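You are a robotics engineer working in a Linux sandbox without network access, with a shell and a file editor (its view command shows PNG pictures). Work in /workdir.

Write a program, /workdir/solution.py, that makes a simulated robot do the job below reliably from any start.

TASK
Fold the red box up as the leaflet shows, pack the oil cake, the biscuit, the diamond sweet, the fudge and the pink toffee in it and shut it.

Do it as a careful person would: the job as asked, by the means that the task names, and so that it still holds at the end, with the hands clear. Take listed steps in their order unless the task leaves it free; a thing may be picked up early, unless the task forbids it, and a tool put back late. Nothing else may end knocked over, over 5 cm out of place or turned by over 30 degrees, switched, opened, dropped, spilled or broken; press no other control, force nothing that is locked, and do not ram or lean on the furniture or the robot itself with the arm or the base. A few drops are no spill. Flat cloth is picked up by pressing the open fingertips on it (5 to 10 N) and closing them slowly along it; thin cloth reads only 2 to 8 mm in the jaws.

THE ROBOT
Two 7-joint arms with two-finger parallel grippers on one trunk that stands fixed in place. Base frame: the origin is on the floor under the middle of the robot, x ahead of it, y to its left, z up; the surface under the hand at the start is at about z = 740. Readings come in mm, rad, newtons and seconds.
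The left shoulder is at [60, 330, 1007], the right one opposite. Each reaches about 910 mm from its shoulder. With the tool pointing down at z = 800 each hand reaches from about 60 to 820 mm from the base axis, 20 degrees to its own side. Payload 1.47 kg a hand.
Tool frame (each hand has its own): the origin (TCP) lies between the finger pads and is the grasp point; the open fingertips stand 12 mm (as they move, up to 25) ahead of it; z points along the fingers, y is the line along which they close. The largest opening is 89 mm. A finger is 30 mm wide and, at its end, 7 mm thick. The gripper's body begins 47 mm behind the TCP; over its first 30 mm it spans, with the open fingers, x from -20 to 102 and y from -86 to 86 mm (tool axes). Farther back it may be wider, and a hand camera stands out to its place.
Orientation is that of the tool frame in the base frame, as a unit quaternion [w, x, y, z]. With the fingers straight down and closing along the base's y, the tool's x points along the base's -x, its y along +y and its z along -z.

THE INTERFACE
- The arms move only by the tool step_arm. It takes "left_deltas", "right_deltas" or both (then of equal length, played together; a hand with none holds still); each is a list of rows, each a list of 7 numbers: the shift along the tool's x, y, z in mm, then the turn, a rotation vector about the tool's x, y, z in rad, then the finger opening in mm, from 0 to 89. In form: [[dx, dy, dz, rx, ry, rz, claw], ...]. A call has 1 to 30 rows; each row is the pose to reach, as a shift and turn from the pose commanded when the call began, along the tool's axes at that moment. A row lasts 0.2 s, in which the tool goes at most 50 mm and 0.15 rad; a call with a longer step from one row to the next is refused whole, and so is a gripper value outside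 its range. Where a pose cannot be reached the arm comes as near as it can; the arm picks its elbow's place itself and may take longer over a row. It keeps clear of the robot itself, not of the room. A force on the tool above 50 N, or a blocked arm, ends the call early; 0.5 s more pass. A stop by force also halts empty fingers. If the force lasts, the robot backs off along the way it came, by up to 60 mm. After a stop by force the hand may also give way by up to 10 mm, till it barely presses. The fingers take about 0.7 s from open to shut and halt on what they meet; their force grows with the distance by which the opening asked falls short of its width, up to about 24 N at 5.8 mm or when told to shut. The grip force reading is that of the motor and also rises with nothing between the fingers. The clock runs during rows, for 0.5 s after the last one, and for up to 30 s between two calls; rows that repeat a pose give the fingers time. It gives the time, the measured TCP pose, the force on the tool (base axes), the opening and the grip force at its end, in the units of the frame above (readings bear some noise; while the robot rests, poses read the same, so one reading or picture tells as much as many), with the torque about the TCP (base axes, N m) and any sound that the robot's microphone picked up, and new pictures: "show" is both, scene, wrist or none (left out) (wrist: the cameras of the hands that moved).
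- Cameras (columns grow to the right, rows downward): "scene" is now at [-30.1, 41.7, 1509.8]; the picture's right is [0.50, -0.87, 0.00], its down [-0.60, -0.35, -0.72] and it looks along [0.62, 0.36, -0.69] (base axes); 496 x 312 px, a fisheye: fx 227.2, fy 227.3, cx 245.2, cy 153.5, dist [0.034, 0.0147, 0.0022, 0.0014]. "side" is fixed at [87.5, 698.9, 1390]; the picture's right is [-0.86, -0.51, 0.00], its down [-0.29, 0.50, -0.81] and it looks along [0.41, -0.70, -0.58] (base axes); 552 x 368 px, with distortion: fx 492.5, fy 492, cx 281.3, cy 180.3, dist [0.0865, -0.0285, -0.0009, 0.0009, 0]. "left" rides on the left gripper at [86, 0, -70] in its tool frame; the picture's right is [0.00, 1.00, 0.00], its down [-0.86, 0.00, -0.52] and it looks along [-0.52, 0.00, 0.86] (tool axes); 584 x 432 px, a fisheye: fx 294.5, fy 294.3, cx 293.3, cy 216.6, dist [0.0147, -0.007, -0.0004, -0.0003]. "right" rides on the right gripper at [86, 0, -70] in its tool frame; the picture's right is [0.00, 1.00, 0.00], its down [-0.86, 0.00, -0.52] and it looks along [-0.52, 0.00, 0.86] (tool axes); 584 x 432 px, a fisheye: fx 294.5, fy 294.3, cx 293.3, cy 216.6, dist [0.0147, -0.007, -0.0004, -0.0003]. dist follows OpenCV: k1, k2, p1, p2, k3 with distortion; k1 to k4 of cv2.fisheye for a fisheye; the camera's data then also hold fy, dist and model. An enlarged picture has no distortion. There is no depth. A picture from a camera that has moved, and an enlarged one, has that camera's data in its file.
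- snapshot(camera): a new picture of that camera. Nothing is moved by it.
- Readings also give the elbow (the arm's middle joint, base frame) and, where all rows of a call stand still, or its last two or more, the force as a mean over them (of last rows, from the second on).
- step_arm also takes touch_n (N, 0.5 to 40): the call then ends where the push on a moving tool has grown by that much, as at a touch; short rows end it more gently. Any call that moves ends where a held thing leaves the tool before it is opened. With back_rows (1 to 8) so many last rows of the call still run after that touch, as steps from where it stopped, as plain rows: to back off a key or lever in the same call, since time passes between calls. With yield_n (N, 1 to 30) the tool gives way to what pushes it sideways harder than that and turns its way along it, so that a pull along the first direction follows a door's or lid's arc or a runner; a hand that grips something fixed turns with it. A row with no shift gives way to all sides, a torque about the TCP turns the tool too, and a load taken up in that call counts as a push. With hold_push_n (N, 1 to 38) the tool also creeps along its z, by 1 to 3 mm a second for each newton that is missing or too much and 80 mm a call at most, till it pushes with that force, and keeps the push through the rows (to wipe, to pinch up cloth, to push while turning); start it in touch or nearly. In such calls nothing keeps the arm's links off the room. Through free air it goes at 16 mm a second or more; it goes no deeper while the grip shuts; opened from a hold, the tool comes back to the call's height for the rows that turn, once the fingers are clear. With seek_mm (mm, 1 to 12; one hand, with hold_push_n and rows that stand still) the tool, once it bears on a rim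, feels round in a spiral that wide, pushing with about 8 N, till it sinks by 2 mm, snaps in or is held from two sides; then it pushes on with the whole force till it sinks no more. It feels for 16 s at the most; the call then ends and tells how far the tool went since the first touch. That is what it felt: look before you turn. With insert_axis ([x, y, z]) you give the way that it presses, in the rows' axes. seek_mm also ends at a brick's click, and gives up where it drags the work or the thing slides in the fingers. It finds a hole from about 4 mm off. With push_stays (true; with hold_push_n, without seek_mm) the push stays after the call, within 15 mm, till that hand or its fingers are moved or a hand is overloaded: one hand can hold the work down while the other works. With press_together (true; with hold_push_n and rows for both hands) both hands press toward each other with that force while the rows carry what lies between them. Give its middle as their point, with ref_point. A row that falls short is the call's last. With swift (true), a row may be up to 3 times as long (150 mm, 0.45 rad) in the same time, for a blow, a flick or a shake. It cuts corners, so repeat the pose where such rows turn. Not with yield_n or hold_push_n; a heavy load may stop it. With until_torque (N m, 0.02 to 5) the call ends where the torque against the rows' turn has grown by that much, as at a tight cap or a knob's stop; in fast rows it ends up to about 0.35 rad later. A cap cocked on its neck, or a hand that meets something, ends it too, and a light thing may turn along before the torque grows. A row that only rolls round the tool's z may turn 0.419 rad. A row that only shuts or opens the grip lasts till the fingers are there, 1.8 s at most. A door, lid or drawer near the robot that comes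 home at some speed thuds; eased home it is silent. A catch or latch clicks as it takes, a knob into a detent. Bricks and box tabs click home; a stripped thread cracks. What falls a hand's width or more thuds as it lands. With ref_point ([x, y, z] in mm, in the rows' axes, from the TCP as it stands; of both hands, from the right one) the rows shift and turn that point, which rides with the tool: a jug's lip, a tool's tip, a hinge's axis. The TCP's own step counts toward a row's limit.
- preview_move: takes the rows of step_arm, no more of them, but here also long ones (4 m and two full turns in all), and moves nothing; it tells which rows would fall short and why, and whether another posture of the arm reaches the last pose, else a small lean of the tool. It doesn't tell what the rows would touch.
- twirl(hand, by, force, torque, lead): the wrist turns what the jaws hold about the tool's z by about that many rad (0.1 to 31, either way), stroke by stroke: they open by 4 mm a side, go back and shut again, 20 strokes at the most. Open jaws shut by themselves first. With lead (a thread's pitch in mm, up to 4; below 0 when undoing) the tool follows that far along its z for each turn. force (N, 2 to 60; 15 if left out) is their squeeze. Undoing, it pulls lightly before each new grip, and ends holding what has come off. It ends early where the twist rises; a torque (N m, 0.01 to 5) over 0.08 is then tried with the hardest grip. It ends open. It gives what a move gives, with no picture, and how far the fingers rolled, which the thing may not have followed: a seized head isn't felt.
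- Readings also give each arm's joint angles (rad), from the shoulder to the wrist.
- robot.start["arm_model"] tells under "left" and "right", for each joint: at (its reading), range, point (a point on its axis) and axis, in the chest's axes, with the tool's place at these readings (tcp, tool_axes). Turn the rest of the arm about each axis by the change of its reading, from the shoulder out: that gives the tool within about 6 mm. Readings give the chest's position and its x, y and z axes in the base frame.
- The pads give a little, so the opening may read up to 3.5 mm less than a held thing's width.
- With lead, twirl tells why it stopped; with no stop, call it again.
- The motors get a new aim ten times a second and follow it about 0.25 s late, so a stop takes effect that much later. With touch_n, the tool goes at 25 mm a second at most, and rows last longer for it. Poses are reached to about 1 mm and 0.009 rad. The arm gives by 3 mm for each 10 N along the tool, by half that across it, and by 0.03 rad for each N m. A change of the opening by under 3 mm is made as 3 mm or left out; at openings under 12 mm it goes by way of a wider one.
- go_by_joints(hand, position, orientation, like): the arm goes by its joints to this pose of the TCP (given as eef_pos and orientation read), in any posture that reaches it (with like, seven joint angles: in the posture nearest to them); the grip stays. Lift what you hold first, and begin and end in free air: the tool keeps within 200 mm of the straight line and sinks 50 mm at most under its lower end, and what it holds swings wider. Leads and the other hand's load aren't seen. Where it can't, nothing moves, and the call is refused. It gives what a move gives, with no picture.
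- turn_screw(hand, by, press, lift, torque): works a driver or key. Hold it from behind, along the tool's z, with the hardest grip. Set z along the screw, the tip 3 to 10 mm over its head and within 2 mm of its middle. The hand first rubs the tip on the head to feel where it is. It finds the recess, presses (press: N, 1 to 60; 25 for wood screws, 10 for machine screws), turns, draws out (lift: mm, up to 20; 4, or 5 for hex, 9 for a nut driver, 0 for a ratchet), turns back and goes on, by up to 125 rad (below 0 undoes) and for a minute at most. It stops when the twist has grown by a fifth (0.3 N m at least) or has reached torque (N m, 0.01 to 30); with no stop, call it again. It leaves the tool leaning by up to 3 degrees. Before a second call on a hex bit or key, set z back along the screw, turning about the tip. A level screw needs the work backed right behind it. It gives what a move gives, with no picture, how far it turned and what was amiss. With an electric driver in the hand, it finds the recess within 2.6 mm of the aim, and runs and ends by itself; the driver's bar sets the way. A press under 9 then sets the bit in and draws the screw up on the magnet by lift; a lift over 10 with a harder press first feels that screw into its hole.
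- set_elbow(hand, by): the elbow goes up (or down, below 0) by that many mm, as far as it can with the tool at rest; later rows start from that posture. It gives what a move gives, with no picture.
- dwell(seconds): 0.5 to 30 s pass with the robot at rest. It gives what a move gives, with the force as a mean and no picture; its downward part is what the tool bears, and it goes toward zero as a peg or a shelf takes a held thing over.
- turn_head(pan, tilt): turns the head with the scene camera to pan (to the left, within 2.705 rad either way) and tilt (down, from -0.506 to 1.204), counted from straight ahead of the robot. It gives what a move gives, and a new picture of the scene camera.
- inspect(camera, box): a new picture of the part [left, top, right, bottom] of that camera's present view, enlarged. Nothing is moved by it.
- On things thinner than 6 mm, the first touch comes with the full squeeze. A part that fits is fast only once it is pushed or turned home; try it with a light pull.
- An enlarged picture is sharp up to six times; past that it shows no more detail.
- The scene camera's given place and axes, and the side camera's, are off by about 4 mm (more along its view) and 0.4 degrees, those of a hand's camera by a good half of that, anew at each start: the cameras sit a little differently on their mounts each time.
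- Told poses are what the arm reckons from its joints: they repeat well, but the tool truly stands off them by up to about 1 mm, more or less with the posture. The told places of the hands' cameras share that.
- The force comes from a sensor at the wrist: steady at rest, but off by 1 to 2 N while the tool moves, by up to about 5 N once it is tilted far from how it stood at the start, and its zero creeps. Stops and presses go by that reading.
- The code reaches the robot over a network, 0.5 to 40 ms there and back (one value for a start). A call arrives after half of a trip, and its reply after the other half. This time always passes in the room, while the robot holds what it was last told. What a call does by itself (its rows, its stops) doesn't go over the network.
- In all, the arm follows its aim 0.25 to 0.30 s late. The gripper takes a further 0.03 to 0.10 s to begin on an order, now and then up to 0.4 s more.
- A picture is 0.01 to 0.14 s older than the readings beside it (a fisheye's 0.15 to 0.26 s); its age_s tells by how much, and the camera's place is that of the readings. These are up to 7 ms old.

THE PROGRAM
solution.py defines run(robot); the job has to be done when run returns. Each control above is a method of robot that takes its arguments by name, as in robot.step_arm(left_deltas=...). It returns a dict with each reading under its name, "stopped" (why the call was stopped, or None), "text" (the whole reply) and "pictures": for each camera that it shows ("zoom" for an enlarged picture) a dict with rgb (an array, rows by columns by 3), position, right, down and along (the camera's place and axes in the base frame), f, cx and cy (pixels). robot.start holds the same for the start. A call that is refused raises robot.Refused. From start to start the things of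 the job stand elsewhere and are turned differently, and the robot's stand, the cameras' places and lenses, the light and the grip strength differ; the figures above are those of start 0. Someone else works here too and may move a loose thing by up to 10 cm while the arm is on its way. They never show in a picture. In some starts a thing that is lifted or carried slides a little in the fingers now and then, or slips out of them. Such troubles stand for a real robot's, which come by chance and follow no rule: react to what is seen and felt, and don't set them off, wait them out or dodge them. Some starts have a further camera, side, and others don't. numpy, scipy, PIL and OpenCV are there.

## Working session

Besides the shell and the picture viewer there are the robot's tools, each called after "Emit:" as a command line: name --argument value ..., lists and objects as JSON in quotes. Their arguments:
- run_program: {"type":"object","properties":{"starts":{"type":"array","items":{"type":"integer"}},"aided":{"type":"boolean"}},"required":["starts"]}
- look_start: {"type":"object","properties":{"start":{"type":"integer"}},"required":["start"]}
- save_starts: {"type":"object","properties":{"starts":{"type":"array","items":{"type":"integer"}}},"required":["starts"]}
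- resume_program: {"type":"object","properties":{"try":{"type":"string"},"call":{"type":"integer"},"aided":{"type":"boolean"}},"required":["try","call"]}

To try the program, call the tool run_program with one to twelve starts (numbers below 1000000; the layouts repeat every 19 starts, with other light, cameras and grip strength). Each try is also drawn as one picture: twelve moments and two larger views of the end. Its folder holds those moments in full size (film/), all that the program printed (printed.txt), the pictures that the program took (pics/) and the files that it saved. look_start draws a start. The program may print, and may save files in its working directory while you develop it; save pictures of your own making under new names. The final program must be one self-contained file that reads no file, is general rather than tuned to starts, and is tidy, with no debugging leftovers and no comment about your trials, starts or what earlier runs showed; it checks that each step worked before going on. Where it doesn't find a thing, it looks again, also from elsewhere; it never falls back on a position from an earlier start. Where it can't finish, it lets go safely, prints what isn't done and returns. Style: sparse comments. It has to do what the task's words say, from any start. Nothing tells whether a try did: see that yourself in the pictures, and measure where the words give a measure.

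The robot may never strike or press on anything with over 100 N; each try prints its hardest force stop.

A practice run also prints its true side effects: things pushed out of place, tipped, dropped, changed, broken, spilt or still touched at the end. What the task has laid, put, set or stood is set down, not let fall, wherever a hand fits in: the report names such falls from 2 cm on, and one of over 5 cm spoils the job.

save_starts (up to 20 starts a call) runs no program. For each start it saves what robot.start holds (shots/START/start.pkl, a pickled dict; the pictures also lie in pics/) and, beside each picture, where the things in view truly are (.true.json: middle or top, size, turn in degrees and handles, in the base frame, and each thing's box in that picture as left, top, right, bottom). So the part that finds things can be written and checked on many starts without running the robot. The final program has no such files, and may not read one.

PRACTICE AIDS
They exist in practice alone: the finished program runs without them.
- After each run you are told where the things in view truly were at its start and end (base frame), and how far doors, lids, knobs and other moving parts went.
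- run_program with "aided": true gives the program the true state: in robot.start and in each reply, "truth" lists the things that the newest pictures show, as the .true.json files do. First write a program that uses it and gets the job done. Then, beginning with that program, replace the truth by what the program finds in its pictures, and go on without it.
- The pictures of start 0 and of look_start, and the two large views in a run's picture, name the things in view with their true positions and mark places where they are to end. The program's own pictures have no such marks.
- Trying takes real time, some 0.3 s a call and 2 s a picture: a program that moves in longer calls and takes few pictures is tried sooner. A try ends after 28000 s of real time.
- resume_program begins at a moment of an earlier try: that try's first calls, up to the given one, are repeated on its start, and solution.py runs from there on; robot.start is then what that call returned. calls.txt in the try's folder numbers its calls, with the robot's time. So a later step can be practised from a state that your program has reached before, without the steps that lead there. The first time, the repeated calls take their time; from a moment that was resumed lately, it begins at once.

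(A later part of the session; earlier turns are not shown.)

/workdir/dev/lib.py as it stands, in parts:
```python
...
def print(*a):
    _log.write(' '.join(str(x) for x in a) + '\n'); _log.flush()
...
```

```bash
cd /workdir; cp good_v1.py solution.py; grep real runs/074_*/log.txt; sed -n '/fold_lid\|grip_wall/,$p' runs/074_start304/log.txt | cut -c1-220 | head -110
```

```text
runs/074_start304/log.txt:real 2469
runs/074_start311/log.txt:real 400
[167] 335.3 fly<grip_wall  |l F=[-0.3  0.6 -0.7] w=39.5 q=[ 64  10 -22 127   5  44  45]
[168] 337.5 grip_wall<g  |l F=[-0.3 -0.2 -0.4] w=9.7
   == grip_wall (12, 40) -> True [414.5 -60.6 186.9]   
[169] 340.5 slide<drag_tray  |l F=[-0.2 -0.2 -0.5] w=9.1 <red box [437.0, -143.0, 741.0] 180.0 0>
[170] 343.3 fold_lid<g  |r F=[ 0.5  0.  -0.5] w=60.0
[171] 345.2 take_flap<g  |r F=[ 0.9 -1.  -0.4] w=60.0 q=[ 27 -48 -71 134  13  88 -24]
[172] 347.6 tip_tray<take_flap  |l F=[-0.2 -0.6  0. ] w=9.7 ERRrot=[  8.   3. -11.] <red box [437.0, -133.0, 783.0] 180.0 29>
[173] 349.3 take_flap<g  |r F=[ 0.7  0.1 -0.6] w=2.9 q=[ 33 -46 -78 153  13  65 -32]
[174] 351.3 tip_tray<take_flap  |l F=[-0.7 -4.6  1.9] w=9.7 |r F=[ 0.6  4.3 -0.1] w=3.6 q=[ 22 -44 -57 163   5  51 -24] <red box [438.0, -142.0, 746.0] 179.0 2>
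   == take_flap (('wing', 1),) -> True [ 440. -144.  180.]   
[175] 356.5 fold_wing<g  |r F=[ 0.2  0.8 -0.8] w=2.9 IW=89
[176] 362.3 fold_wing<g  |r F=[1.5 0.5 1.3] w=3.2 RLW=89 L=10
[177] 366.7 fold_wing<g  |r F=[1.1 1.2 2.8] w=3.6 RLW=131
[178] 371.3 fold_wing<g  |r F=[-0.   0.6 -0.3] w=40.1 RLW=71
   == fold_wing (1,) -> True [ 440. -144.  180.]   
[179] 374.2 take_flap<g  |r F=[-0.2 -1.4  0. ] w=88.7
[180] 376.2 take_flap<g  |r F=[-0.1 -1.5  0.1] w=2.9
   == take_flap (('wing', -1),) -> True [ 440. -144.  180.]   
[181] 382.7 fold_wing<g  |r F=[-0.3 -0.2  0.2] w=4.0 LLW=88
[182] 387.1 fold_wing<g  |r F=[ 2.2 -0.3 -1.1] w=3.2 LLW=130
[183] 391.6 fold_wing<g  |r F=[-0.1 -0.3  0.2] w=40.1 LLW=71
   == fold_wing (-1,) -> True [ 440. -144.  180.]   
[184] 394.6 take_flap<g  |r F=[-0.1 -1.1 -0.3] w=88.3
[185] 397.7 take_flap<g  |r F=[ 0.2 -1.6  0. ] w=3.2 L=6
   == take_flap ('tuck',) -> True [ 440. -144.  180.]   
[186] 402.5 fold_tuck<g  |r F=[-0.8 -0.   0.3] w=3.2 LF=103
[187] 407.0 fold_tuck<g  |r F=[-0.8  0.6  0.4] w=3.2
[188] 409.6 fold_tuck<g  |r F=[-0.3  0.1 -0.3] w=50.0 LF=59
   == fold_tuck () -> True [ 440. -144.  180.]   
[189] 415.6 crease_wings<fold_lid  |r F=[-0.6  0.8  4.2] w=0.0 RLW=153 L=1
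[190] 421.4 crease_wings<fold_lid  |r F=[-0.3 -0.3  3.6] w=0.0 RLW=165
[191] 427.1 crease_wings<fold_lid  |r F=[-0.3 -0.   0. ] w=0.0 RLW=98
[192] 432.9 crease_wings<fold_lid  |r F=[-0.9  1.9  3. ] w=0.0 LLW=157
[193] 438.6 crease_wings<fold_lid  |r F=[-0.6  2.   2.6] w=0.0
[194] 444.4 crease_wings<fold_lid  |r F=[ 0.2  0.1 -0.2] w=0.0
[195] 447.3 raise_lid<g  |r F=[ 0.  -1.3 -0.7] w=0.0
[196] 449.5 tip_tray<raise_lid  |l F=[-0.3 -0.4  0.2] w=9.7 ERRrot=[ 9.  2. -9.] |r F=[ 0.  -1.2 -0.7] w=0.0 <red box [437.0, -136.0, 776.0] 180.0 24>
[197] 451.6 raise_lid<g  |r F=[-0.3 -1.1 -0.6] w=0.0
[198] 453.4 tip_tray<raise_lid  |l F=[-0.3  0.1 -0.2] w=9.1 ERRrot=[ 6.  6. -8.] |r F=[ 0.  -0.9  0. ] w=0.0 <red box [437.0, -143.0, 742.0] 180.0 0> L=6
[199] 458.9 raise_lid<g  |r F=[ 0.3 -0.2 -0.1] w=0.0
[200] 461.1 raise_lid<g  |r F=[-0.2 -0.9 -0.1] w=0.0 LF=54
[201] 462.0 raise_lid<g  |r F=[-0.2 -1.2 -0.7] w=0.0 <yellow t-shirt [449.0, -530.0, 760.0] None None>
   == raise_lid () -> None [ 440. -144.  180.]   
[202] 463.9 release_wall<fold_lid  |l F=[-0.   0.4 -0.1] w=30.4 <red box [436.0, -166.0, 741.0] -179.0 0> WT=90
[203] 467.3 overview<look  |r F=[0.1 0.4 0. ] w=88.3
[204] 469.4 fly<view  |l F=[ 0.   0.6 -0.2] w=88.7 ERRrot=[  4.   4. -10.] q=[ 72  24 -16  80   7  77  56]
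[205]  picture<view snapshot
   == look  -> None [ 434.5 -167.4  182.1] err=[ 1.4 -0.7  0.1] {'back': 6, 'wing(1,)': 92, 'wing(-1,)': 92, 'tuck': 40} [0.74]
   == fold_lid () -> False [ 434.5 -167.4  182.1]   
[206] 472.0 fly<grip_wall  |l F=[-0.5  0.3 -0.5] w=40.1 q=[ 63  26 -17 105   9  51  44]
[207] 474.1 grip_wall<g  |l F=[ 0.   0.  -0.3] w=9.1 ERR=[-2.4  0.1  1.2] ERRrot=[ 6.  6. -6.]
   == grip_wall (12, 40) -> True [ 434.5 -167.4  182.1]   
[208] 476.1 slide<drag_tray  |l F=[-0.2  0.5  0. ] w=9.1 <red box [442.0, -143.0, 742.0] 180.0 0>
[209] 478.1 fold_lid<g  |r F=[ 0.3  0.5 -0.2] w=59.7
[210] 480.0 take_flap<g  |r F=[-0.1 -0.2  0. ] w=59.7
[211] 482.2 tip_tray<take_flap  |l F=[-0.2 -0.5  0.3] w=9.1 ERRrot=[  2.   6. -11.] <red box [441.0, -137.0, 775.0] 180.0 23>
[212] 484.0 take_flap<g  |r F=[ 0.1 -0.1 -0.6] w=0.0 L=3
[213] 485.3 take_flap<g  |r F=[ 0.6 -0.5 -0.5] w=60.0
[214] 487.3 tip_tray<take_flap  |l F=[-0.4 -0.  -0.3] w=9.1 ERRrot=[  4.   2. -10.] <red box [442.0, -143.0, 742.0] 180.0 0>
   == take_flap ('tuck',) -> False [ 440. -144.  180.]   
   == fold_tuck () -> False [ 440. -144.  180.]   
[215] 489.1 release_wall<fold_lid  |l F=[ 0.   0.  -0.6] w=30.4 ERRrot=[  4.   2. -10.]
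[216] 490.6 overview<look  |r F=[-0.2  0.1  0.2] w=88.7
[217] 492.8 fly<view  |l F=[-0.1  0.6 -0. ] w=88.7 q=[ 72  24 -15  80   6  76  56] LF=49
[218]  picture<view snapshot
   == look  -> None [ 440.5 -140.9  181.5] err=[ 1.5 -0.2  0.5] {'back': 6, 'wing(1,)': 92, 'wing(-1,)': 92, 'tuck': 20} [0.76]
   == fold_lid () -> False [ 440.5 -140.9  181.5]   
[219] 495.3 fly<grip_wall  |l F=[-0.5  0.3 -0.6] w=40.1 ERRrot=[  6.   4. -10.] q=[ 61  23 -16 108   8  50  41]
[220] 497.5 grip_wall<g  |l F=[-0.2  0.2 -0.4] w=9.1 ERRrot=[ 6.  6. -8.] IW=93
   == grip_wall (12, 40) -> True [ 440.5 -140.9  181.5]   
[221] 499.5 slide<drag_tray  |l F=[-0.2  0.1 -0.3] w=9.1
[222] 501.4 fold_lid<g  |r F=[ 0.4  0.2 -0.1] w=60.0
[223] 503.6 take_flap<g  |r F=[ 0.  -0.9 -0.2] w=60.0
[224] 505.8 tip_tray<take_flap  |l F=[-0.3 -0.   0.4] w=9.7 ERR=[-2.3 -0.2  0.7] ERRrot=[ 6.  4. -9.] <red box [441.0, -137.0, 774.0] 180.0 23>
[225] 508.1 take_flap<g  |r F=[ 0.  -0.9 -0.2] w=0.0
[226] 509.4 take_flap<g  |r F=[-0.3 -1.2 -0.4] w=60.0
[227] 511.4 tip_tray<take_flap  |l F=[-0.1  0.1 -0.2] w=9.1 <red box [442.0, -143.0, 742.0] 180.0 0>
   == take_flap ('tuck',) -> False [ 440. -144.  180.]   
   == fold_tuck () -> False [ 440. -144.  180.]   
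[228] 513.4 release_wall<fold_lid  |l F=[-0.2  0.2 -0.6] w=30.4 WT=86
[229] 516.1 overview<look  |r F=[0.1 0.2 0.1] w=88.7 q=[ 28 -14 -52 114 -11  75 -20]
[230] 518.3 fly<view  |l F=[ 0.1  0.5 -0.3] w=88.7 q=[ 71  24 -14  81   6  76  56] <yellow t-shirt [444.0, -513.0, 758.0] None None>
[231]  picture<view snapshot
   == look  -> None [ 442.  -145.7  181.6] err=[ 2.  -1.3  0.6] {'back': 7, 'wing(1,)': 92, 'wing(-1,)': 92, 'tuck': 40} [0.79]
   == fold_lid () -> False [ 442.  -145.7  181.6]   
[232] 520.8 fly<grip_wall  |l F=[-0.4  0.8 -0.7] w=39.5 q=[ 60  24 -15 107   8  50  42]
[233] 523.0 grip_wall<g  |l F=[ 0.   0.4 -0.2] w=9.1
   == grip_wall (12, 40) -> True [ 442.  -145.7  181.6]   
[234] 525.0 slide<drag_tray  |l F=[-0.4  0.8 -0.5] w=9.1
[235] 526.1 fold_lid<g  |r F=[ 0.9  0.  -0.7] w=60.0
[236] 528.1 take_flap<g  |r F=[ 0.2 -0.2 -0.1] w=60.0 q=[ 36 -19 -52 108   5  89 -15]
[237] 530.2 tip_tray<take_flap  |l F=[-0.5  0.1  0.4] w=9.1 <red box [442.0, -137.0, 772.0] 180.0 22>
[238] 532.0 take_flap<g  |r F=[-0.1 -0.3 -0.1] w=0.0 q=[ 37 -16 -55 131   7  65 -19]
[239] 533.5 take_flap<g  |r F=[ 0.1 -0.6 -0.4] w=60.0 q=[ 36 -19 -54 120   4  77 -17]
[240] 535.5 tip_tray<take_flap  |l F=[-0.1  0.3 -0.2] w=9.1 <red box [442.0, -143.0, 742.0] 180.0 0>
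   == take_flap ('tuck',) -> False [ 440. -144.  180.]   
   == fold_tuck () -> False [ 440. -144.  180.]   
[241] 537.3 release_wall<fold_lid  |l F=[-0.4  0.3 -0.9] w=30.4
[242] 538.8 overview<look  |r F=[-0.1 -0.1 -0.2] w=88.7 q=[ 31 -15 -54 113 -12  76 -19]
[243] 541.0 fly<view  |l F=[-0.1  1.1  0. ] w=88.7 q=[ 70  24 -13  81   5  76  57] LF=45
[244]  picture<view snapshot
   == look  -> None [ 440.7 -142.7  180.5] err=[ 1.3 -1.3  0.5] {'back': 8, 'wing(1,)': 92, 'wing(-1,)': 92, 'tuck': 20} [0.76]
   == fold_lid () -> False [ 440.7 -142.7  180.5]   
[245] 543.5 fly<grip_wall  |l F=[-0.7  0.5 -0.6] w=40.1 ERRrot=[  4.   4. -13.] q=[ 59  23 -14 108   7  50  41]
[246] 545.6 grip_wall<g  |l F=[-0.2  0.4 -0.2] w=9.7 ERRrot=[  2.   2. -11.]
   == grip_wall (12, 40) -> True [ 440.7 -142.7  180.5]   
[247] 547.6 slide<drag_tray  |l F=[-0.1  0.4 -0.2] w=9.1
[248] 548.8 fold_lid<g  |r F=[ 0.3  0.  -0.1] w=60.0
[249] 550.3 take_flap<g  |r F=[ 0.2 -1.   0.1] w=60.0 q=[ 64 -23 -91 102  14  95 -24]
[250] 552.5 tip_tray<take_flap  |l F=[-0.5  0.2  0.1] w=9.7 ERRrot=[ 8.  3. -7.] <red box [442.0, -138.0, 771.0] 180.0 21>
```

```bash
cd /workdir; sed -n '30,$p' runs/074_start311/log.txt | cut -c1-330 | head -110
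```

```text
[26] 50.0 calibrate<g  |l F=[-0.1  1.1 -0. ] w=88.8 q=[-73 -39 117  75  34  85 -73]
[27]  picture<calibrate snapshot
[28] 51.8 calibrate<g  |l F=[-0.5  0.2  0.1] w=88.8 q=[-86 -40 116  75  35  86 -86]
[29]  picture<calibrate snapshot
[30] 55.6 calibrate<g  |l F=[-0.3  0.2  0.2] w=88.8 q=[-86 -50 100  73  50  93  13]
[31]  picture<calibrate snapshot
[32] 59.5 calibrate<g  |l F=[-0.2  0.1 -0.2] w=88.8 q=[-73 -59  80  91  58  98 111]
[33]  picture<calibrate snapshot
[34] 64.8 swing<stand_aside go_by_joints |l F=[-0.   0.2  0.1] w=88.8 q=[ -30  -39   -2  137   -1   82 -121]
[35] 65.6 swing<stand_aside go_by_joints |r F=[-0.   0.1 -0.1] w=88.8 q=[-39 -37  -1 136  -1  81 -40]
   == calibrate ('left',) -> True [ 441.2 -280.7  179.2] err=[-1.2 -3.4  0.2]  [0.99]
[36] 69.8 park<overview  |l F=[-0.6  0.6 -0.1] w=88.8 |r F=[-0.2  0.1 -0.1] w=88.8
[37]  picture<overview snapshot
   == look  -> None [ 441.6 -284.1  178.9] err=[-1.6  0.1 -0.1]  [1.0]
[38] 71.1 swing<fold_side go_by_joints |r F=[-0.   0.2 -0.1] w=88.8 q=[-71 -15  47 132  13  59  59]
[39] 73.9 fold_side<g  |l F=[ 0.1 -0.2 -0.1] w=39.6 q=[ 43  58  40  75 -46  61   0] |r F=[-0.1  0.2  0.1] w=0.0 q=[-54  18  51 142  23  30  67]
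[40] 75.2 touch<holding  |r F=[0.1 0.4 0.6] w=0.0
[41] 76.8 holding<fold_side  |r F=[2.3 2.  8.7] w=0.0
[42] 78.4 holding<fold_side  |r F=[ 2.3  0.1 18.1] w=0.0
[43] 80.0 holding<fold_side  |r F=[ 2.4  1.5 25.3] w=0.0
[44] 81.6 holding<fold_side  |r F=[-0.4 -0.4 30.8] w=0.0
[45] 82.9 touch<bite  |l F=[-0.2  0.3  0.2] w=39.6
[46] 84.7 bite<g  |l F=[ 4.1 -0.6  3.4] w=40.4 gf=2.3
[47] 85.9 bite<g  |l F=[ 8.9 -2.8  4.5] w=41.2 gf=4.7
[48] 87.2 bite<g  |l F=[11.2 -4.5  5. ] w=41.5 gf=6.3
[49] 88.4 bite<g  |l F=[12.2 -3.3  4.8] w=42.0 gf=6.8
   == bite ('left', 0, 131.5, 12.5) -> [118.5  -1.4] [ 441.6 -284.1  178.9]   
[50] 90.8 arc<lift_side  |l F=[12.4 -2.6  0.6] w=41.5 gf=5.7 RS=23
[51] 92.5 arc<lift_side  |l F=[12.4 -4.8  6.7] w=42.0 gf=7.3 ERR=[-14.4  -0.9  -0.5] ODD left hand out of reach, approached as far as the arm can: row 6 (row 6: the arm would meet the other arm; short by 4.0 mm and 0.0 rad) RS=45
[52] 93.3 arc<lift_side  |l F=[12.4 -4.8  6.7] w=42.0 gf=7.2 ERR=[-14.4  -1.   -0.4] ODD left hand out of reach, approached as far as the arm can: row 1 (row 1: the arm would meet the other arm; short by 14.0 mm and 0.017 rad)
[53] 94.7 lift_side<fold_side  |l F=[0.7 0.3 0.4] w=39.6 ERR=[10.6  1.4 -2.9] ERRrot=[ -5. -20.  10.] RS=20
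[54] 95.7 settle<fold_side  |l F=[ 0.2  0.1 -0.1] w=39.6 ERR=[10.4  1.2 -2.6] ERRrot=[ -5. -20.  10.]
[55] 96.8 fold_side<g  |l F=[-0.3 -0.1  0.4] w=0.0 ERR=[-98.4   2.4  11.9] ERRrot=[  8. 413.  -0.] q=[ 45  49  38  87 -49  57   9] ODD left hand out of reach, approached as far as the arm can: row 3 (row 3: the arm would meet the other arm; short by 16.0 mm and 0.052 rad)
[56] 97.7 fold_side<g  |l F=[-0.4 -0.1  0.5] w=0.0 ERR=[-98.2   2.3  11.9] ERRrot=[  8. 416.  -0.] q=[ 45  49  38  87 -49  58   9] ODD left hand out of reach, approached as far as the arm can: row 1 (row 1: the arm would meet the other arm; short by 21.0 mm and 0.087 rad)
[57] 99.2 holding<fold_side  |r F=[-0.1  0.3 -0.2] w=0.0 ERR=[-0.6 -4.   7.8]
[58] 100.2 settle<let_go  |r F=[-0.   0.3 -0.2] w=0.0
[59] 103.0 let_go<g  |r F=[-0.   0.2 -0.1] w=10.0 q=[-63 -11  53 134  38  63  59]
[60] 104.0 settle<let_go  |l F=[-0.5  0.3  0.2] w=0.0
[61] 105.8 let_go<g  |l F=[0.1 0.  0.1] w=10.0 ERR=[   7.     0.1 -102.8] ODD left hand out of reach, approached as far as the arm can: row 5 (row 5: the arm would meet the other arm; short by 17.0 mm and 0.0 rad)
[62] 106.6 let_go<g  |l F=[ 0.3 -0.1  0.1] w=10.0 ERR=[   6.9    0.1 -103. ] ODD left hand out of reach, approached as far as the arm can: row 1 (row 1: the arm would meet the other arm; short by 17.0 mm and 0.0 rad)
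[63] 107.4 let_go<g  |l F=[ 0.   0.  -0.1] w=10.0 ERR=[   6.9    0.1 -102.9] ODD left hand out of reach, approached as far as the arm can: row 1 (row 1: the arm would meet the other arm; short by 17.0 mm and 0.0 rad)
[64] 108.1 let_go<g  |l F=[0.1 0.1 0. ] w=10.0 ERR=[   6.9    0.1 -102.9] ODD left hand out of reach, approached as far as the arm can: row 1 (row 1: the arm would meet the other arm; short by 17.0 mm and 0.0 rad)
[65] 108.9 let_go<g  |l F=[-0.   0.1  0.1] w=10.0 ERR=[   7.     0.1 -102.9] ODD left hand out of reach, approached as far as the arm can: row 1 (row 1: the arm would meet the other arm; short by 17.0 mm and 0.0 rad)
[66] 109.7 let_go<g  |l F=[0.2 0.  0. ] w=10.0 ERR=[   6.9    0.1 -102.9] ODD left hand out of reach, approached as far as the arm can: row 1 (row 1: the arm would meet the other arm; short by 17.0 mm and 0.0 rad)
[67] 110.5 let_go<g  |l F=[0.2 0.1 0.1] w=10.0 ERR=[   6.9    0.1 -102.9] ODD left hand out of reach, approached as far as the arm can: row 1 (row 1: the arm would meet the other arm; short by 17.0 mm and 0.0 rad)
[68] 111.3 let_go<g  |l F=[0. 0. 0.] w=10.0 ERR=[   6.9    0.1 -102.9] ODD left hand out of reach, approached as far as the arm can: row 1 (row 1: the arm would meet the other arm; short by 17.0 mm and 0.0 rad)
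[69] 112.1 let_go<g  |l F=[0.1 0.  0. ] w=10.0 ERR=[   6.9    0.1 -102.9] ODD left hand out of reach, approached as far as the arm can: row 1 (row 1: the arm would meet the other arm; short by 17.0 mm and 0.0 rad)
[70] 112.8 let_go<g  |l F=[ 0.   0.  -0.1] w=10.0 ERR=[   6.9    0.1 -102.9] ODD left hand out of reach, approached as far as the arm can: row 1 (row 1: the arm would meet the other arm; short by 17.0 mm and 0.0 rad)
[71] 113.6 let_go<g  |l F=[0.1 0.  0.3] w=10.0 ERR=[   6.9    0.1 -102.9] ODD left hand out of reach, approached as far as the arm can: row 1 (row 1: the arm would meet the other arm; short by 17.0 mm and 0.0 rad)
   == let_go () -> None [ 441.2 -284.1  178.9]   
[72] 116.2 park<overview  |l F=[-0.2 -0.4  0.4] w=88.8 |r F=[ 0.2  0.5 -0. ] w=88.8 q=[-74 -16  49 132  14  59  58]
[73]  picture<overview snapshot
   == look  -> None [ 441.8 -284.4  179. ] err=[-1.8  0.4  0. ]  [0.79]
[74] 117.2 swing<fold_side go_by_joints |r F=[ 0.2  0.3 -0.1] w=88.8 q=[-72 -15  47 132  13  59  58]
[75] 119.6 fold_side<g  |l F=[ 0.4 -0.1 -0.1] w=39.6 q=[ 43  53  40  73 -41  65  -2] |r F=[-0.1  0.4  0. ] w=0.0 q=[-54  18  51 142  22  30  67]
[76] 120.9 touch<holding  |r F=[0.1 0.5 0.3] w=0.0
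[77] 122.5 holding<fold_side  |r F=[2.4 2.  9.4] w=0.0
[78] 124.1 holding<fold_side  |r F=[ 2.3  0.2 17.7] w=0.0
[79] 125.7 holding<fold_side  |r F=[ 2.6  1.6 25.2] w=0.0
[80] 127.3 holding<fold_side  |r F=[-0.6 -0.2 30.7] w=0.0
[81] 131.9 touch<bite  |l F=[ 0.1 -0.1  0. ] w=39.6 RS=15
[82] 133.7 bite<g  |l F=[ 3.1 -1.3  0.4] w=40.0 gf=1.6
[83] 134.9 bite<g  |l F=[ 7.3 -2.1  1.8] w=40.8 gf=3.5
[84] 136.1 bite<g  |l F=[10.9 -4.4  3. ] w=41.5 gf=5.6
[85] 137.2 bite<g  |l F=[12.  -4.2  2.9] w=42.0 gf=6.1
   == bite ('left', 0, 131.5, 12.5) -> [117.1   1.9] [ 441.8 -284.4  179. ]   
[86] 139.6 arc<lift_side  |l F=[ 4.5  0.7 -0.1] w=40.4 gf=2.6 RS=46
[87] 141.6 arc<lift_side  |l F=[ 3.2  1.3 -2. ] w=40.0 gf=1.8 ERR=[-4.8 -1.1 -3.1] RS=58
[88] 142.9 lift_side<fold_side  |l F=[-0.1 -0.1  0.3] w=39.6 RS=26
[89] 144.1 fold_side<g  |l F=[-0.5 -0.   0.2] w=0.0 ERR=[-98.4   1.8   7.5] ERRrot=[  5. 406.  -2.] q=[ 47  49  35  86 -47  56   9] ODD left hand out of reach, approached as far as the arm can: row 2 (row 2: the arm would meet the other arm; short by 12.0 mm and 0.035 rad)
[90] 144.9 fold_side<g  |l F=[-0.4  0.1  0.3] w=0.0 ERR=[-98.6   1.7   7.4] ERRrot=[  6. 409.  -3.] q=[ 47  49  35  86 -47  56   9] ODD left hand out of reach, approached as far as the arm can: row 1 (row 1: the arm would meet the other arm; short by 17.0 mm and 0.07 rad)
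[91] 150.7 fold_side<g  |l F=[ 8.9 -5.4 11.9] w=0.0 q=[ 54  50  23  83 -68  56  21] RS=149 RFE=-35 RBE=-35
[92] 156.3 fold_side<g  |l F=[ 6.6 -2.7  8.7] w=0.0 q=[ 54  51  23  83 -68  55  21] RS=151 RFE=-47 RBE=-47
[93] 160.9 fold_side<g  |l F=[ 0.2 -0.2  0. ] w=0.0 ERR=[ 41.2  14.1 -50.5] ERRrot=[  -1. -352.   -1.] q=[ 52  47  27  84 -61  57  16] ODD left hand out of reach, approached as far as the arm can: row 20 (row 20: the arm would meet the other arm; short by 6.0 mm and 0.0 rad) RS=106 RFE=-24 RBE=-24
[94] 161.6 fold_side<g  |l F=[ 0.1 -0.2  0.1] w=0.0 ERR=[ 40.8  13.7 -50.7] ERRrot=[  -1. -352.   -3.] q=[ 52  47  27  84 -61  57  16] ODD left hand out of reach, approached as far as the arm can: row 1 (row 1: the arm would meet the other arm; short by 21.0 mm and 0.0 rad)
[95] 163.2 holding<fold_side  |r F=[-0.2  0.2 -0.3] w=0.0 ERR=[-0.6 -3.7  7.3] <red box [449.0, -285.0, 741.0] 178.0 0> RS=97
[96] 164.2 settle<let_go  |r F=[-0.2  0.2 -0.3] w=0.0
[97] 167.0 let_go<g  |r F=[-0.1  0.4 -0.3] w=10.0 q=[-64 -11  53 134  38  63  59] RS=93
[98] 168.0 settle<let_go  |l F=[-0.1  0.1 -0.1] w=0.0
[99] 169.6 let_go<g  |l F=[0.2 0.1 0.1] w=10.0 ERR=[  24.1    0.  -111.2] ODD left hand out of reach, approached as far as the arm can: row 4 (row 4: the arm would meet the other arm; short by 15.0 mm and 0.0 rad) <red box [457.0, -286.0, 742.0] 177.0 0>
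[100] 170.3 let_go<g  |l F=[0.1 0.2 0.3] w=10.0 ERR=[  24.1    0.  -111.2] ODD left hand out of reach, approached as far as the arm can: row 1 (row 1: the arm would meet the other arm; short by 16.0 mm and 0.0 rad)
[101] 171.1 let_go<g  |l F=[0.2 0.3 0.2] w=10.0 ERR=[  24.1    0.  -111.2] ODD left hand out of reach, approached as far as the arm can: row 1 (row 1: the arm would meet the other arm; short by 16.0 mm and 0.0 rad)
[102] 171.9 let_go<g  |l F=[-0.   0.1  0.1] w=10.0 ERR=[  24.1    0.  -111.2] ODD left hand out of reach, approached as far as the arm can: row 1 (row 1: the arm would meet the other arm; short by 16.0 mm and 0.0 rad)
[103] 172.7 let_go<g  |l F=[0.2 0.1 0.1] w=10.0 ERR=[  24.1    0.  -111.2] ODD left hand out of reach, approached as far as the arm can: row 1 (row 1: the arm would meet the other arm; short by 16.0 mm and 0.0 rad)
[104] 173.5 let_go<g  |l F=[-0.   0.2  0. ] w=10.0 ERR=[  24.1    0.  -111.2] ODD left hand out of reach, approached as far as the arm can: row 1 (row 1: the arm would meet the other arm; short by 16.0 mm and 0.0 rad)
[105] 174.2 let_go<g  |l F=[-0.   0.1  0.1] w=10.0 ERR=[  24.1    0.  -111.2] ODD left hand out of reach, approached as far as the arm can: row 1 (row 1: the arm would meet the other arm; short by 16.0 mm and 0.0 rad)
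[106] 175.1 let_go<g  |l F=[-0.   0.2  0.2] w=10.0 ERR=[  24.1    0.  -111.2] ODD left hand out of reach, approached as far as the arm can: row 1 (row 1: the arm would meet the other arm; short by 16.0 mm and 0.0 rad)
[107] 175.8 let_go<g  |l F=[-0.   0.1  0.2] w=10.0 ERR=[  24.1    0.  -111.2] ODD left hand out of reach, approached as far as the arm can: row 1 (row 1: the arm would meet the other arm; short by 16.0 mm and 0.0 rad)
[108] 176.6 let_go<g  |l F=[-0.1  0.1  0.1] w=10.0 ERR=[  24.1    0.  -111.2] ODD left hand out of reach, approached as far as the arm can: row 1 (row 1: the arm would meet the other arm; short by 16.0 mm and 0.0 rad)
[109] 177.4 let_go<g  |l F=[-0.   0.2  0.1] w=10.0 ERR=[  24.1    0.  -111.2] ODD left hand out of reach, approached as far as the arm can: row 1 (row 1: the arm would meet the other arm; short by 16.0 mm and 0.0 rad)
   == let_go () -> None [ 443.4 -284.5  179. ]   
[110] 178.2 park<overview  |l F=[-0.2  0.1  0. ] w=10.0 ERR=[ -92.3 -153.9 -132.5] ERRrot=[  -5. -524.   -1.] |r F=[-0.   0.3 -0.3] w=10.0 ERR=[ 21.5 179.2 -27.2] ERRrot=[436.  -7.  -1.] q=[-64 -11  53 134  38  63  59] ODD left hand out of reach, approached as far as the arm can: row 1 (row 1: the arm would meet the other arm; s
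[111] 179.2 settle<let_go  |r F=[-0.1  0.2 -0.3] w=10.0 q=[-64 -11  53 134  38  63  59]
[112] 181.9 let_go<g  |r F=[-0.1  0.3 -0.3] w=19.9
[113] 182.9 settle<let_go  |l F=[ 0.1  0.2 -0. ] w=10.0
[114] 184.5 let_go<g  |l F=[-0.3 -0.2  0. ] w=19.9 ERR=[  23.1    0.1 -109.7] ODD left hand out of reach, approached as far as the arm can: row 4 (row 4: the arm would meet the other arm; short by 14.0 mm and 0.0 rad)
[115] 185.3 let_go<g  |l F=[-0.1 -0.4 -0.2] w=19.9 ERR=[  23.     0.2 -110.1] ODD left hand out of reach, approached as far as the arm can: row 1 (row 1: the arm would meet the other arm; short by 15.0 mm and 0.0 rad)
[116] 186.1 let_go<g  |l F=[ 0.  -0.4 -0.2] w=19.9 ERR=[  23.1    0.2 -110. ] ODD left hand out of reach, approached as far as the arm can: row 1 (row 1: the arm would meet the other arm; short by 15.0 mm and 0.0 rad)
[117] 186.9 let_go<g  |l F=[ 0.  -0.3  0. ] w=19.9 ERR=[  23.1    0.2 -110. ] ODD left hand out of reach, approached as far as the arm can: row 1 (row 1: the arm would meet the other arm; short by 15.0 mm and 0.0 rad)
[118] 187.7 let_go<g  |l F=[-0.2 -0.2 -0.1] w=19.9 ERR=[  23.1    0.2 -110.1] ODD left hand out of reach, approached as far as the arm can: row 1 (row 1: the arm would meet the other arm; short by 15.0 mm and 0.0 rad)
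[119] 188.4 let_go<g  |l F=[-0.2 -0.3  0. ] w=19.9 ERR=[  23.1    0.2 -110.1] ODD left hand out of reach, approached as far as the arm can: row 1 (row 1: the arm would meet the other arm; short by 15.0 mm and 0.0 rad)
[120] 189.2 let_go<g  |l F=[-0.4 -0.2 -0.1] w=19.9 ERR=[  23.1    0.2 -110.1] ODD left hand out of reach, approached as far as the arm can: row 1 (row 1: the arm would meet the other arm; short by 15.0 mm and 0.0 rad)
[121] 190.0 let_go<g  |l F=[-0.1 -0.5 -0.1] w=19.9 ERR=[  23.1    0.2 -110.1] ODD left hand out of reach, approached as far as the arm can: row 1 (row 1: the arm would meet the other arm; short by 15.0 mm and 0.0 rad)
[122] 190.8 let_go<g  |l F=[-0.2 -0.3  0. ] w=19.9 ERR=[  23.1    0.2 -110.1] ODD left hand out of reach, approached as far as the arm can: row 1 (row 1: the arm would meet the other arm; short by 15.0 mm and 0.0 rad)
[123] 191.6 let_go<g  |l F=[ 0.  -0.4  0. ] w=19.9 ERR=[  23.1    0.2 -110.1] ODD left hand out of reach, approached as far as the arm can: row 1 (row 1: the arm would meet the other arm; short by 15.0 mm and 0.0 rad)
[124] 192.4 let_go<g  |l F=[-0.1 -0.4 -0.2] w=19.9 ERR=[  23.1    0.2 -110.1] ODD left hand out of reach, approached as far as the arm can: row 1 (row 1: the arm would meet the other arm; short by 15.0 mm and 0.0 rad)
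   == let_go () -> None [ 443.4 -284.5  179. ]   
real 400
```

```bash
cd /workdir; for d in runs/073_* runs/072_*; do echo "$d $(stat -c %y $d/solution.py | cut -c12-19) $(stat -c %y $d/film.png | cut -c12-19) $(grep -h real $d/log.txt 2>/dev/null)"; done; grep -h real runs/06[5-9]_*/log.txt runs/07[01]_*/log.txt | tr '\n' ' '; ls runs/074_start304/film; nproc; grep -l "t-shirt" runs/*/log.txt | head -20
```

```text
runs/073_start304 00:34:45 00:00:00 
runs/073_start305 00:33:59 00:00:00 
runs/073_start306 00:35:28 00:00:00 
runs/073_start307 00:33:58 00:00:00 
runs/073_start308 00:34:42 00:00:00 
runs/073_start309 00:35:29 00:00:00 
runs/073_start310 00:33:59 00:00:00 
runs/073_start311 00:35:27 00:00:00 
runs/073_start312 00:34:39 00:00:00 
runs/073_start313 00:35:30 00:00:00 
runs/073_start314 00:33:59 00:00:00 
runs/073_start315 00:34:45 00:00:00 
runs/072_start228 00:20:24 00:00:00 real 578
runs/072_start235 00:21:28 00:00:00 real 533
runs/072_start247 00:20:25 00:00:00 real 594
runs/072_start249 00:21:24 00:00:00 real 556
runs/072_start254 00:20:24 00:00:00 real 564
runs/072_start256 00:21:19 00:00:00 real 580
runs/072_start260 00:21:29 00:00:00 real 652
runs/072_start265 00:20:15 00:00:00 real 581
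real 331 real 324 real 269 real 1359 real 1419 real 1374 real 1420 real 1309 real 1293 real 1040 real 1073 real 1402 real 1180 real 1333 real 1376 real 1321 real 1421 real 1389 real 1397 real 1340 real 1537 real 1388 real 1464 real 1434 real 1438 real 1439 real 1361 real 1378 real 1526 real 1336 real 1402 real 1344 real 1313 real 1337 real 409 real 1418 real 1413 real 1420 real 1473 real 1484 real 981 real 229 00_0s.png
01_16s.png
02_50s.png
03_77s.png
04_100s.png
05_133s.png
06_182s.png
07_228s.png
08_289s.png
09_356s.png
10_469s.png
11_571s.png
2
runs/069_start190/log.txt
runs/074_start304/log.txt
```

View /workdir/runs/074_start304/film.png

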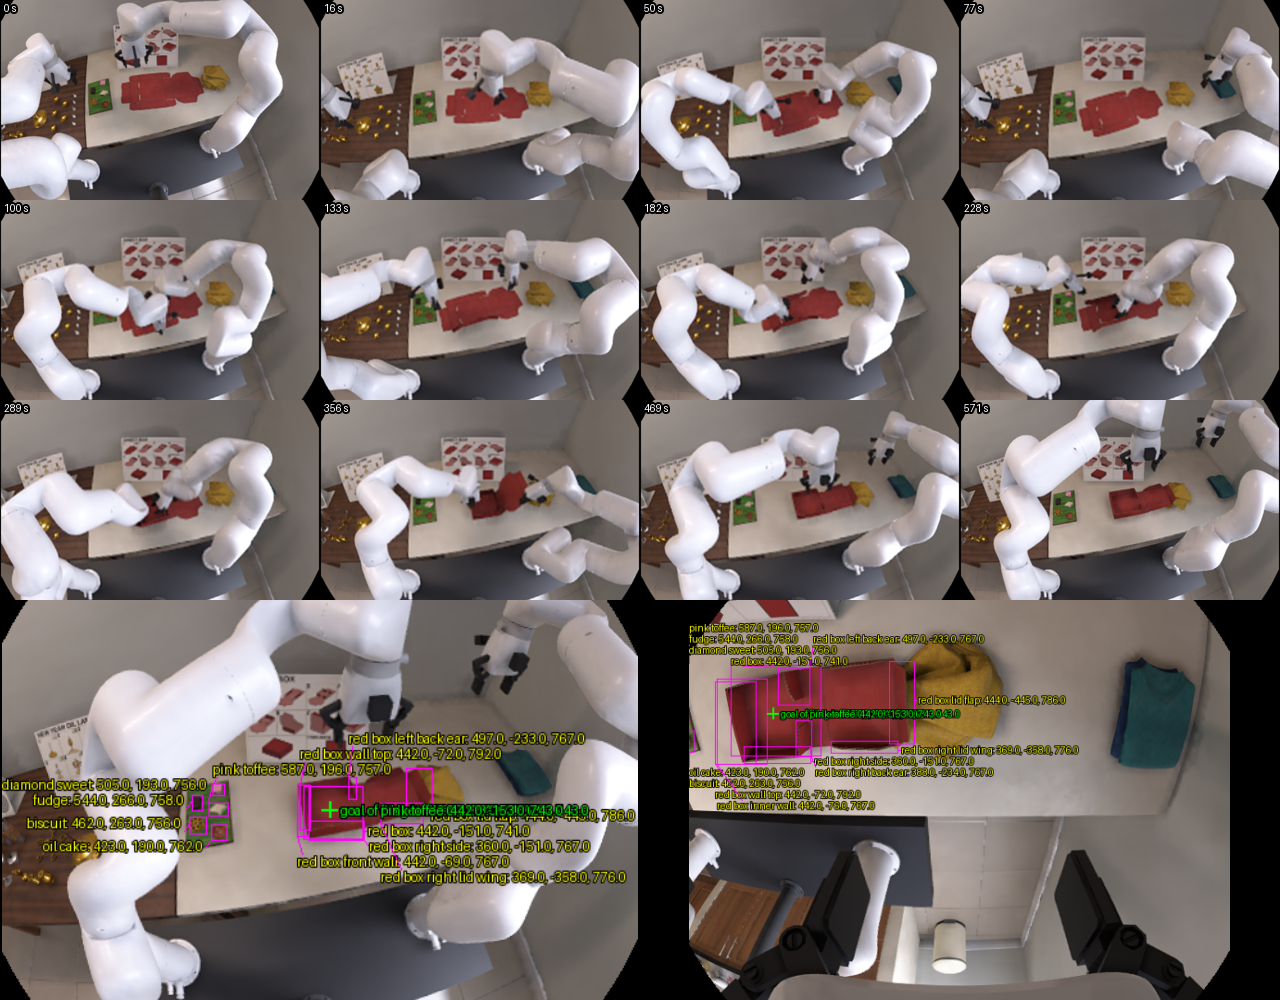

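```bash
cd /workdir; sed -n '/slide<drag_tray/,/== fold_lid/p' runs/069_start190/log.txt | cut -c1-200 | head -50; grep -n "t-shirt" runs/069_start190/log.txt runs/074_start304/log.txt | cut -c1-220; for r in 069_start191 069_start192 069_start195; do sed -n '/raise_lid/,/== fold_lid/p' runs/$r/log.txt | cut -c1-200 | head -14; done; ls runs/074_start304/pics | tail
```

```text
runs/069_start190/log.txt:221:[188] 370.6 swing<stand_aside go_by_joints |r F=[ 0.4  0.2 -0.1] w=88.8 q=[-39 -37  -1 136  -1  81 -40] <yellow t-shirt [459.0, -545.0, 762.0] None None>
runs/069_start190/log.txt:249:[213] 412.2 swing<stand_aside go_by_joints |l F=[0.2 0.1 0.3] w=88.3 q=[ -30  -39   -2  137   -1   82 -121] <yellow t-shirt [460.0, -571.0, 761.0] None None>
runs/074_start304/log.txt:243:[201] 462.0 raise_lid<g  |r F=[-0.2 -1.2 -0.7] w=0.0 <yellow t-shirt [449.0, -530.0, 760.0] None None>
runs/074_start304/log.txt:283:[230] 518.3 fly<view  |l F=[ 0.1  0.5 -0.3] w=88.7 q=[ 71  24 -14  81   6  76  56] <yellow t-shirt [444.0, -513.0, 758.0] None None>
[216] 485.7 raise_lid<g  |r F=[0.4 0.1 0.6] w=0.0
[217] 487.7 tip_tray<raise_lid  |l F=[ 0.6  1.  -0.2] w=9.2 |r F=[ 0.5 -0.1  0.4] w=0.0 <red box [451.0, -124.0, 778.0] -180.0 25>
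[218] 489.9 raise_lid<g  |r F=[0.4 0.5 0.1] w=0.0
[219] 491.8 tip_tray<raise_lid  |l F=[0.6 0.1 0.4] w=9.2 |r F=[ 0.4  0.3 -0.2] w=0.0 <red box [452.0, -132.0, 743.0] -180.0 0> L=5
[220] 497.4 raise_lid<g  |r F=[-0.1  0.7  0.2] w=0.0 L=13 LLW=96
[221] 499.4 raise_lid<g  |r F=[-0.1  0.4  0. ] w=0.0 L=0
[222] 501.2 raise_lid<g  |r F=[0.6 0.3 0.2] w=0.0
   == raise_lid () -> None [ 450. -132.  180.]   
[223] 502.9 release_wall<fold_lid  |l F=[ 0.6 -0.2  0.4] w=30.5
[224] 506.4 overview<look  |r F=[-0.6 -0.2 -0.1] w=88.8
[225] 508.6 fly<view  |l F=[0.9 0.4 0.6] w=88.8 BW=39
[226]  picture<view snapshot
   == look  -> None [ 451.3 -128.9  180.9] err=[ 0.7 -2.1  0.9] {'back': 40, 'wing(1,)': 92, 'wing(-1,)': 92, 'tuck': 60} [0.82]
   == fold_lid () -> True [ 451.3 -128.9  180.9]   
[188] 422.3 raise_lid<g  |r F=[-0.3  0.3 -0.2] w=0.0
[189] 424.3 tip_tray<raise_lid  |l F=[ 0.4 -1.   0.1] w=9.1 |r F=[-0.5 -0.   0. ] w=0.0 <red box [450.0, -148.0, 775.0] -180.0 24>
[190] 425.6 raise_lid<g  |r F=[-0.1  0.2 -0.3] w=0.0 LLW=95
[191] 427.5 tip_tray<raise_lid  |l F=[ 0.5 -1.1  0.1] w=9.1 |r F=[-0.3  0.4 -0.5] w=0.0 <red box [451.0, -156.0, 742.0] -180.0 0> L=4
[192] 433.1 raise_lid<g  |r F=[-0.1  0.6 -0.2] w=0.0 L=13
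[193] 435.0 raise_lid<g  |r F=[-0.6  0.5 -0.4] w=0.0 L=0
[194] 436.0 raise_lid<g  |r F=[-0.7  0.2 -0.4] w=0.0
   == raise_lid () -> None [ 450. -156.  180.]   
[195] 437.9 release_wall<fold_lid  |l F=[ 0.3 -0.7  0.2] w=30.5
[196] 440.4 overview<look  |r F=[ 0.1 -0.8  0.5] w=88.8
[197] 442.6 fly<view  |l F=[ 0.8 -0.5  0.2] w=88.8 BW=39
[198]  picture<view snapshot
   == look  -> None [ 449.6 -154.6  181.2] err=[ 0.4 -1.4  1.2] {'back': 41, 'wing(1,)': 92, 'wing(-1,)': 92, 'tuck': 60} [0.82]
   == fold_lid () -> True [ 449.6 -154.6  181.2]   
[201] 442.6 raise_lid<g  |r F=[ 0.7 -0.7 -0.8] w=0.0
[202] 444.5 tip_tray<raise_lid  |l F=[ 0.3 -0.1 -1.4] w=9.2 |r F=[ 0.6 -1.  -1. ] w=0.0 <red box [450.0, -124.0, 777.0] -180.0 24> IW=91
[203] 445.8 raise_lid<g  |r F=[ 0.7 -0.9 -0.6] w=0.0 LLW=98
[204] 447.5 tip_tray<raise_lid  |l F=[ 0.1 -0.9 -1.4] w=9.2 |r F=[ 0.7 -0.5 -1. ] w=0.0 <red box [450.0, -132.0, 742.0] -180.0 0> L=4
[205] 453.1 raise_lid<g  |r F=[ 0.3  0.4 -0.4] w=0.0 L=13
[206] 455.0 raise_lid<g  |r F=[ 0.7 -0.9 -0.3] w=0.0 L=0
[207] 455.9 raise_lid<g  |r F=[ 0.8 -0.8 -0.9] w=0.0
   == raise_lid () -> None [ 450. -132.  180.]   
[208] 457.8 release_wall<fold_lid  |l F=[ 0.4 -0.4 -1.4] w=30.4 WT=89
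[209] 460.3 overview<look  |r F=[0.5 0.  0.1] w=88.8
[210] 462.4 fly<view  |l F=[ 0.3 -0.4 -1. ] w=88.8 BW=39
[211]  picture<view snapshot
   == look  -> None [ 450.9 -134.3  180.4] err=[-0.9  2.3  0.4] {'back': 38, 'wing(1,)': 92, 'wing(-1,)': 92, 'tuck': 60} [0.85]
   == fold_lid () -> True [ 450.9 -134.3  180.4]   
246_left.json
246_left.png
259_left.json
259_left.png
273_left.json
273_left.png
287_left.json
287_left.png
301_left.json
301_left.png
```

```bash
cd /workdir; python3 - <<'E'
from PIL import Image
import glob
fs=['runs/074_start304/pics/245_left.png','runs/074_start304/film/10_469s.png','runs/074_start304/film/09_356s.png','runs/074_start304/pics/200_right.png']
ims=[Image.open(f).convert('RGB') for f in fs]
print([i.size for i in ims])
W=Image.new('RGB',(1300,900))
for i,im in enumerate(ims):
    im.thumbnail((650,450)); W.paste(im,((i%2)*650,(i//2)*450))
W.save('/tmp/a.png')
E
```

```text
Traceback (most recent call last):
  File "<stdin>", line 4, in <module>
FileNotFoundError: [Errno 2] No such file or directory: 'runs/074_start304/pics/245_left.png'
```

View /tmp/a.png

```text
The path /tmp/a.png does not exist. Please provide a valid path.
```

```bash
cd /workdir; python3 - <<'E'
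from PIL import Image
fs=['runs/074_start304/pics/246_left.png','runs/074_start304/film/10_469s.png','runs/074_start304/film/09_356s.png','runs/074_start304/pics/259_left.png']
ims=[Image.open(f).convert('RGB') for f in fs]
print([i.size for i in ims])
W=Image.new('RGB',(1300,900))
for i,im in enumerate(ims):
    im=im.resize((650,int(650*im.size[1]/im.size[0]))); W.paste(im,((i%2)*650,(i//2)*450))
W.save('/tmp/a.png')
E
cat runs/069_start190/printed.txt; grep -n "== " runs/069_start190/log.txt | cut -c1-150 | tail -30; grep real runs/069_start190/log.txt
```

```text
[(584, 432), (640, 400), (640, 400), (584, 432)]
Gave up: could not lift the front flap. Not done: fold the tray, fold the lid, find the sweets, pack the oil cake, pack the biscuit, pack the diamond sweet, pack the fudge, pack the pink toffee, shut the box
60:   == bite ('left', 0, 131.5, 12.5) -> [118.6  -0.4] [413.8 -50.6 187.8]   
71:   == look  -> None [414.1 -51.4 187.8] err=[ 0.9  0.3 -0.2] {'side(1,)': 91} [0.86]
72:   == fold_side (1,) -> True [414.1 -51.4 187.8]   
83:   == bite ('right', 180, 131.5, 12.5) -> [124.5  -1.3] [414.1 -51.4 187.8]   
94:   == look  -> None [412.9 -52.  187.7] err=[ 1.1 -0.1 -0.3] {'side(-1,)': 87} [0.79]
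95:   == fold_side (-1,) -> True [412.9 -52.  187.7]   
108:   == look  -> None [412.8 -52.8 187.8] err=[ 2.3  0.5 -0.2] {'side(1,)': 89, 'side(-1,)': 87, 'ear(-1,1)': 82} [0.79]
109:   == fold_ear (-1, 1) -> True [412.8 -52.8 187.8]   
122:   == look  -> None [413.4 -53.9 187.9] err=[ 1.7  0.7 -0.1] {'side(1,)': 84, 'ear(1,1)': 82, 'side(-1,)': 87} [0.86]
123:   == fold_ear (1, 1) -> True [413.4 -53.9 187.9]   
138:   == look  -> None [414.  -53.2 187.6] err=[ 1.   0.  -0.4] {'side(1,)': 83, 'side(-1,)': 88, 'ear(-1,-1)': 82} [0.87]
139:   == fold_ear (-1, -1) -> True [414.  -53.2 187.6]   
153:   == look  -> None [419. -51. 185.] err=[-0. -0. -0.] {'side(1,)': 451, 'ear(1,-1)': 82, 'side(-1,)': 88} [0.89]
154:   == fold_ear (1, -1) -> True [419. -51. 185.]   
165:   == bite ('left', -90, 186, 10) -> [180.   -0.7] [419. -51. 185.]   
173:   == look  -> None [419.5 -55.9 185.6] err=[ 1.5 -0.2 -0.4] {'front': 10} [0.78]
174:   == lift_front () -> False [419.5 -55.9 185.6]   
183:   == bite ('left', -90, 186, 10) -> None [419.5 -55.9 185.6]   
191:   == let_go () -> None [419.5 -55.9 185.6]   
200:   == look  -> None [ 475.4 -118.2  185. ] err=[ 0.7  1.1 -0. ]  [0.79]
209:   == bite ('left', -90, 186, 10) -> None [ 475.4 -118.2  185. ]   
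217:   == let_go () -> None [ 475.4 -118.2  185. ]   
226:   == look  -> None [ 528.3 -177.7  183.7] err=[ 0.7 -0.4 -0.3]  [0.72]
235:   == bite ('left', -90, 186, 10) -> None [ 528.3 -177.7  183.7]   
246:   == let_go () -> None [ 528.3 -177.7  183.7]   
255:   == look  -> None [ 588.2 -252.3  185. ] err=[-0.2  0.3 -0. ]  [0.72]
264:   == bite ('left', -90, 186, 10) -> None [ 588.2 -252.3  185. ]   
290:   == let_go () -> None [ 588.2 -252.3  185. ]   
293:   == look  -> None [ 596.2 -287.2  180.1] err=[ 0.8 -0.8  0.1]  [0.62]
298:   == let_go () -> None [ 596.2 -287.2  180.1]   
real 1073
```

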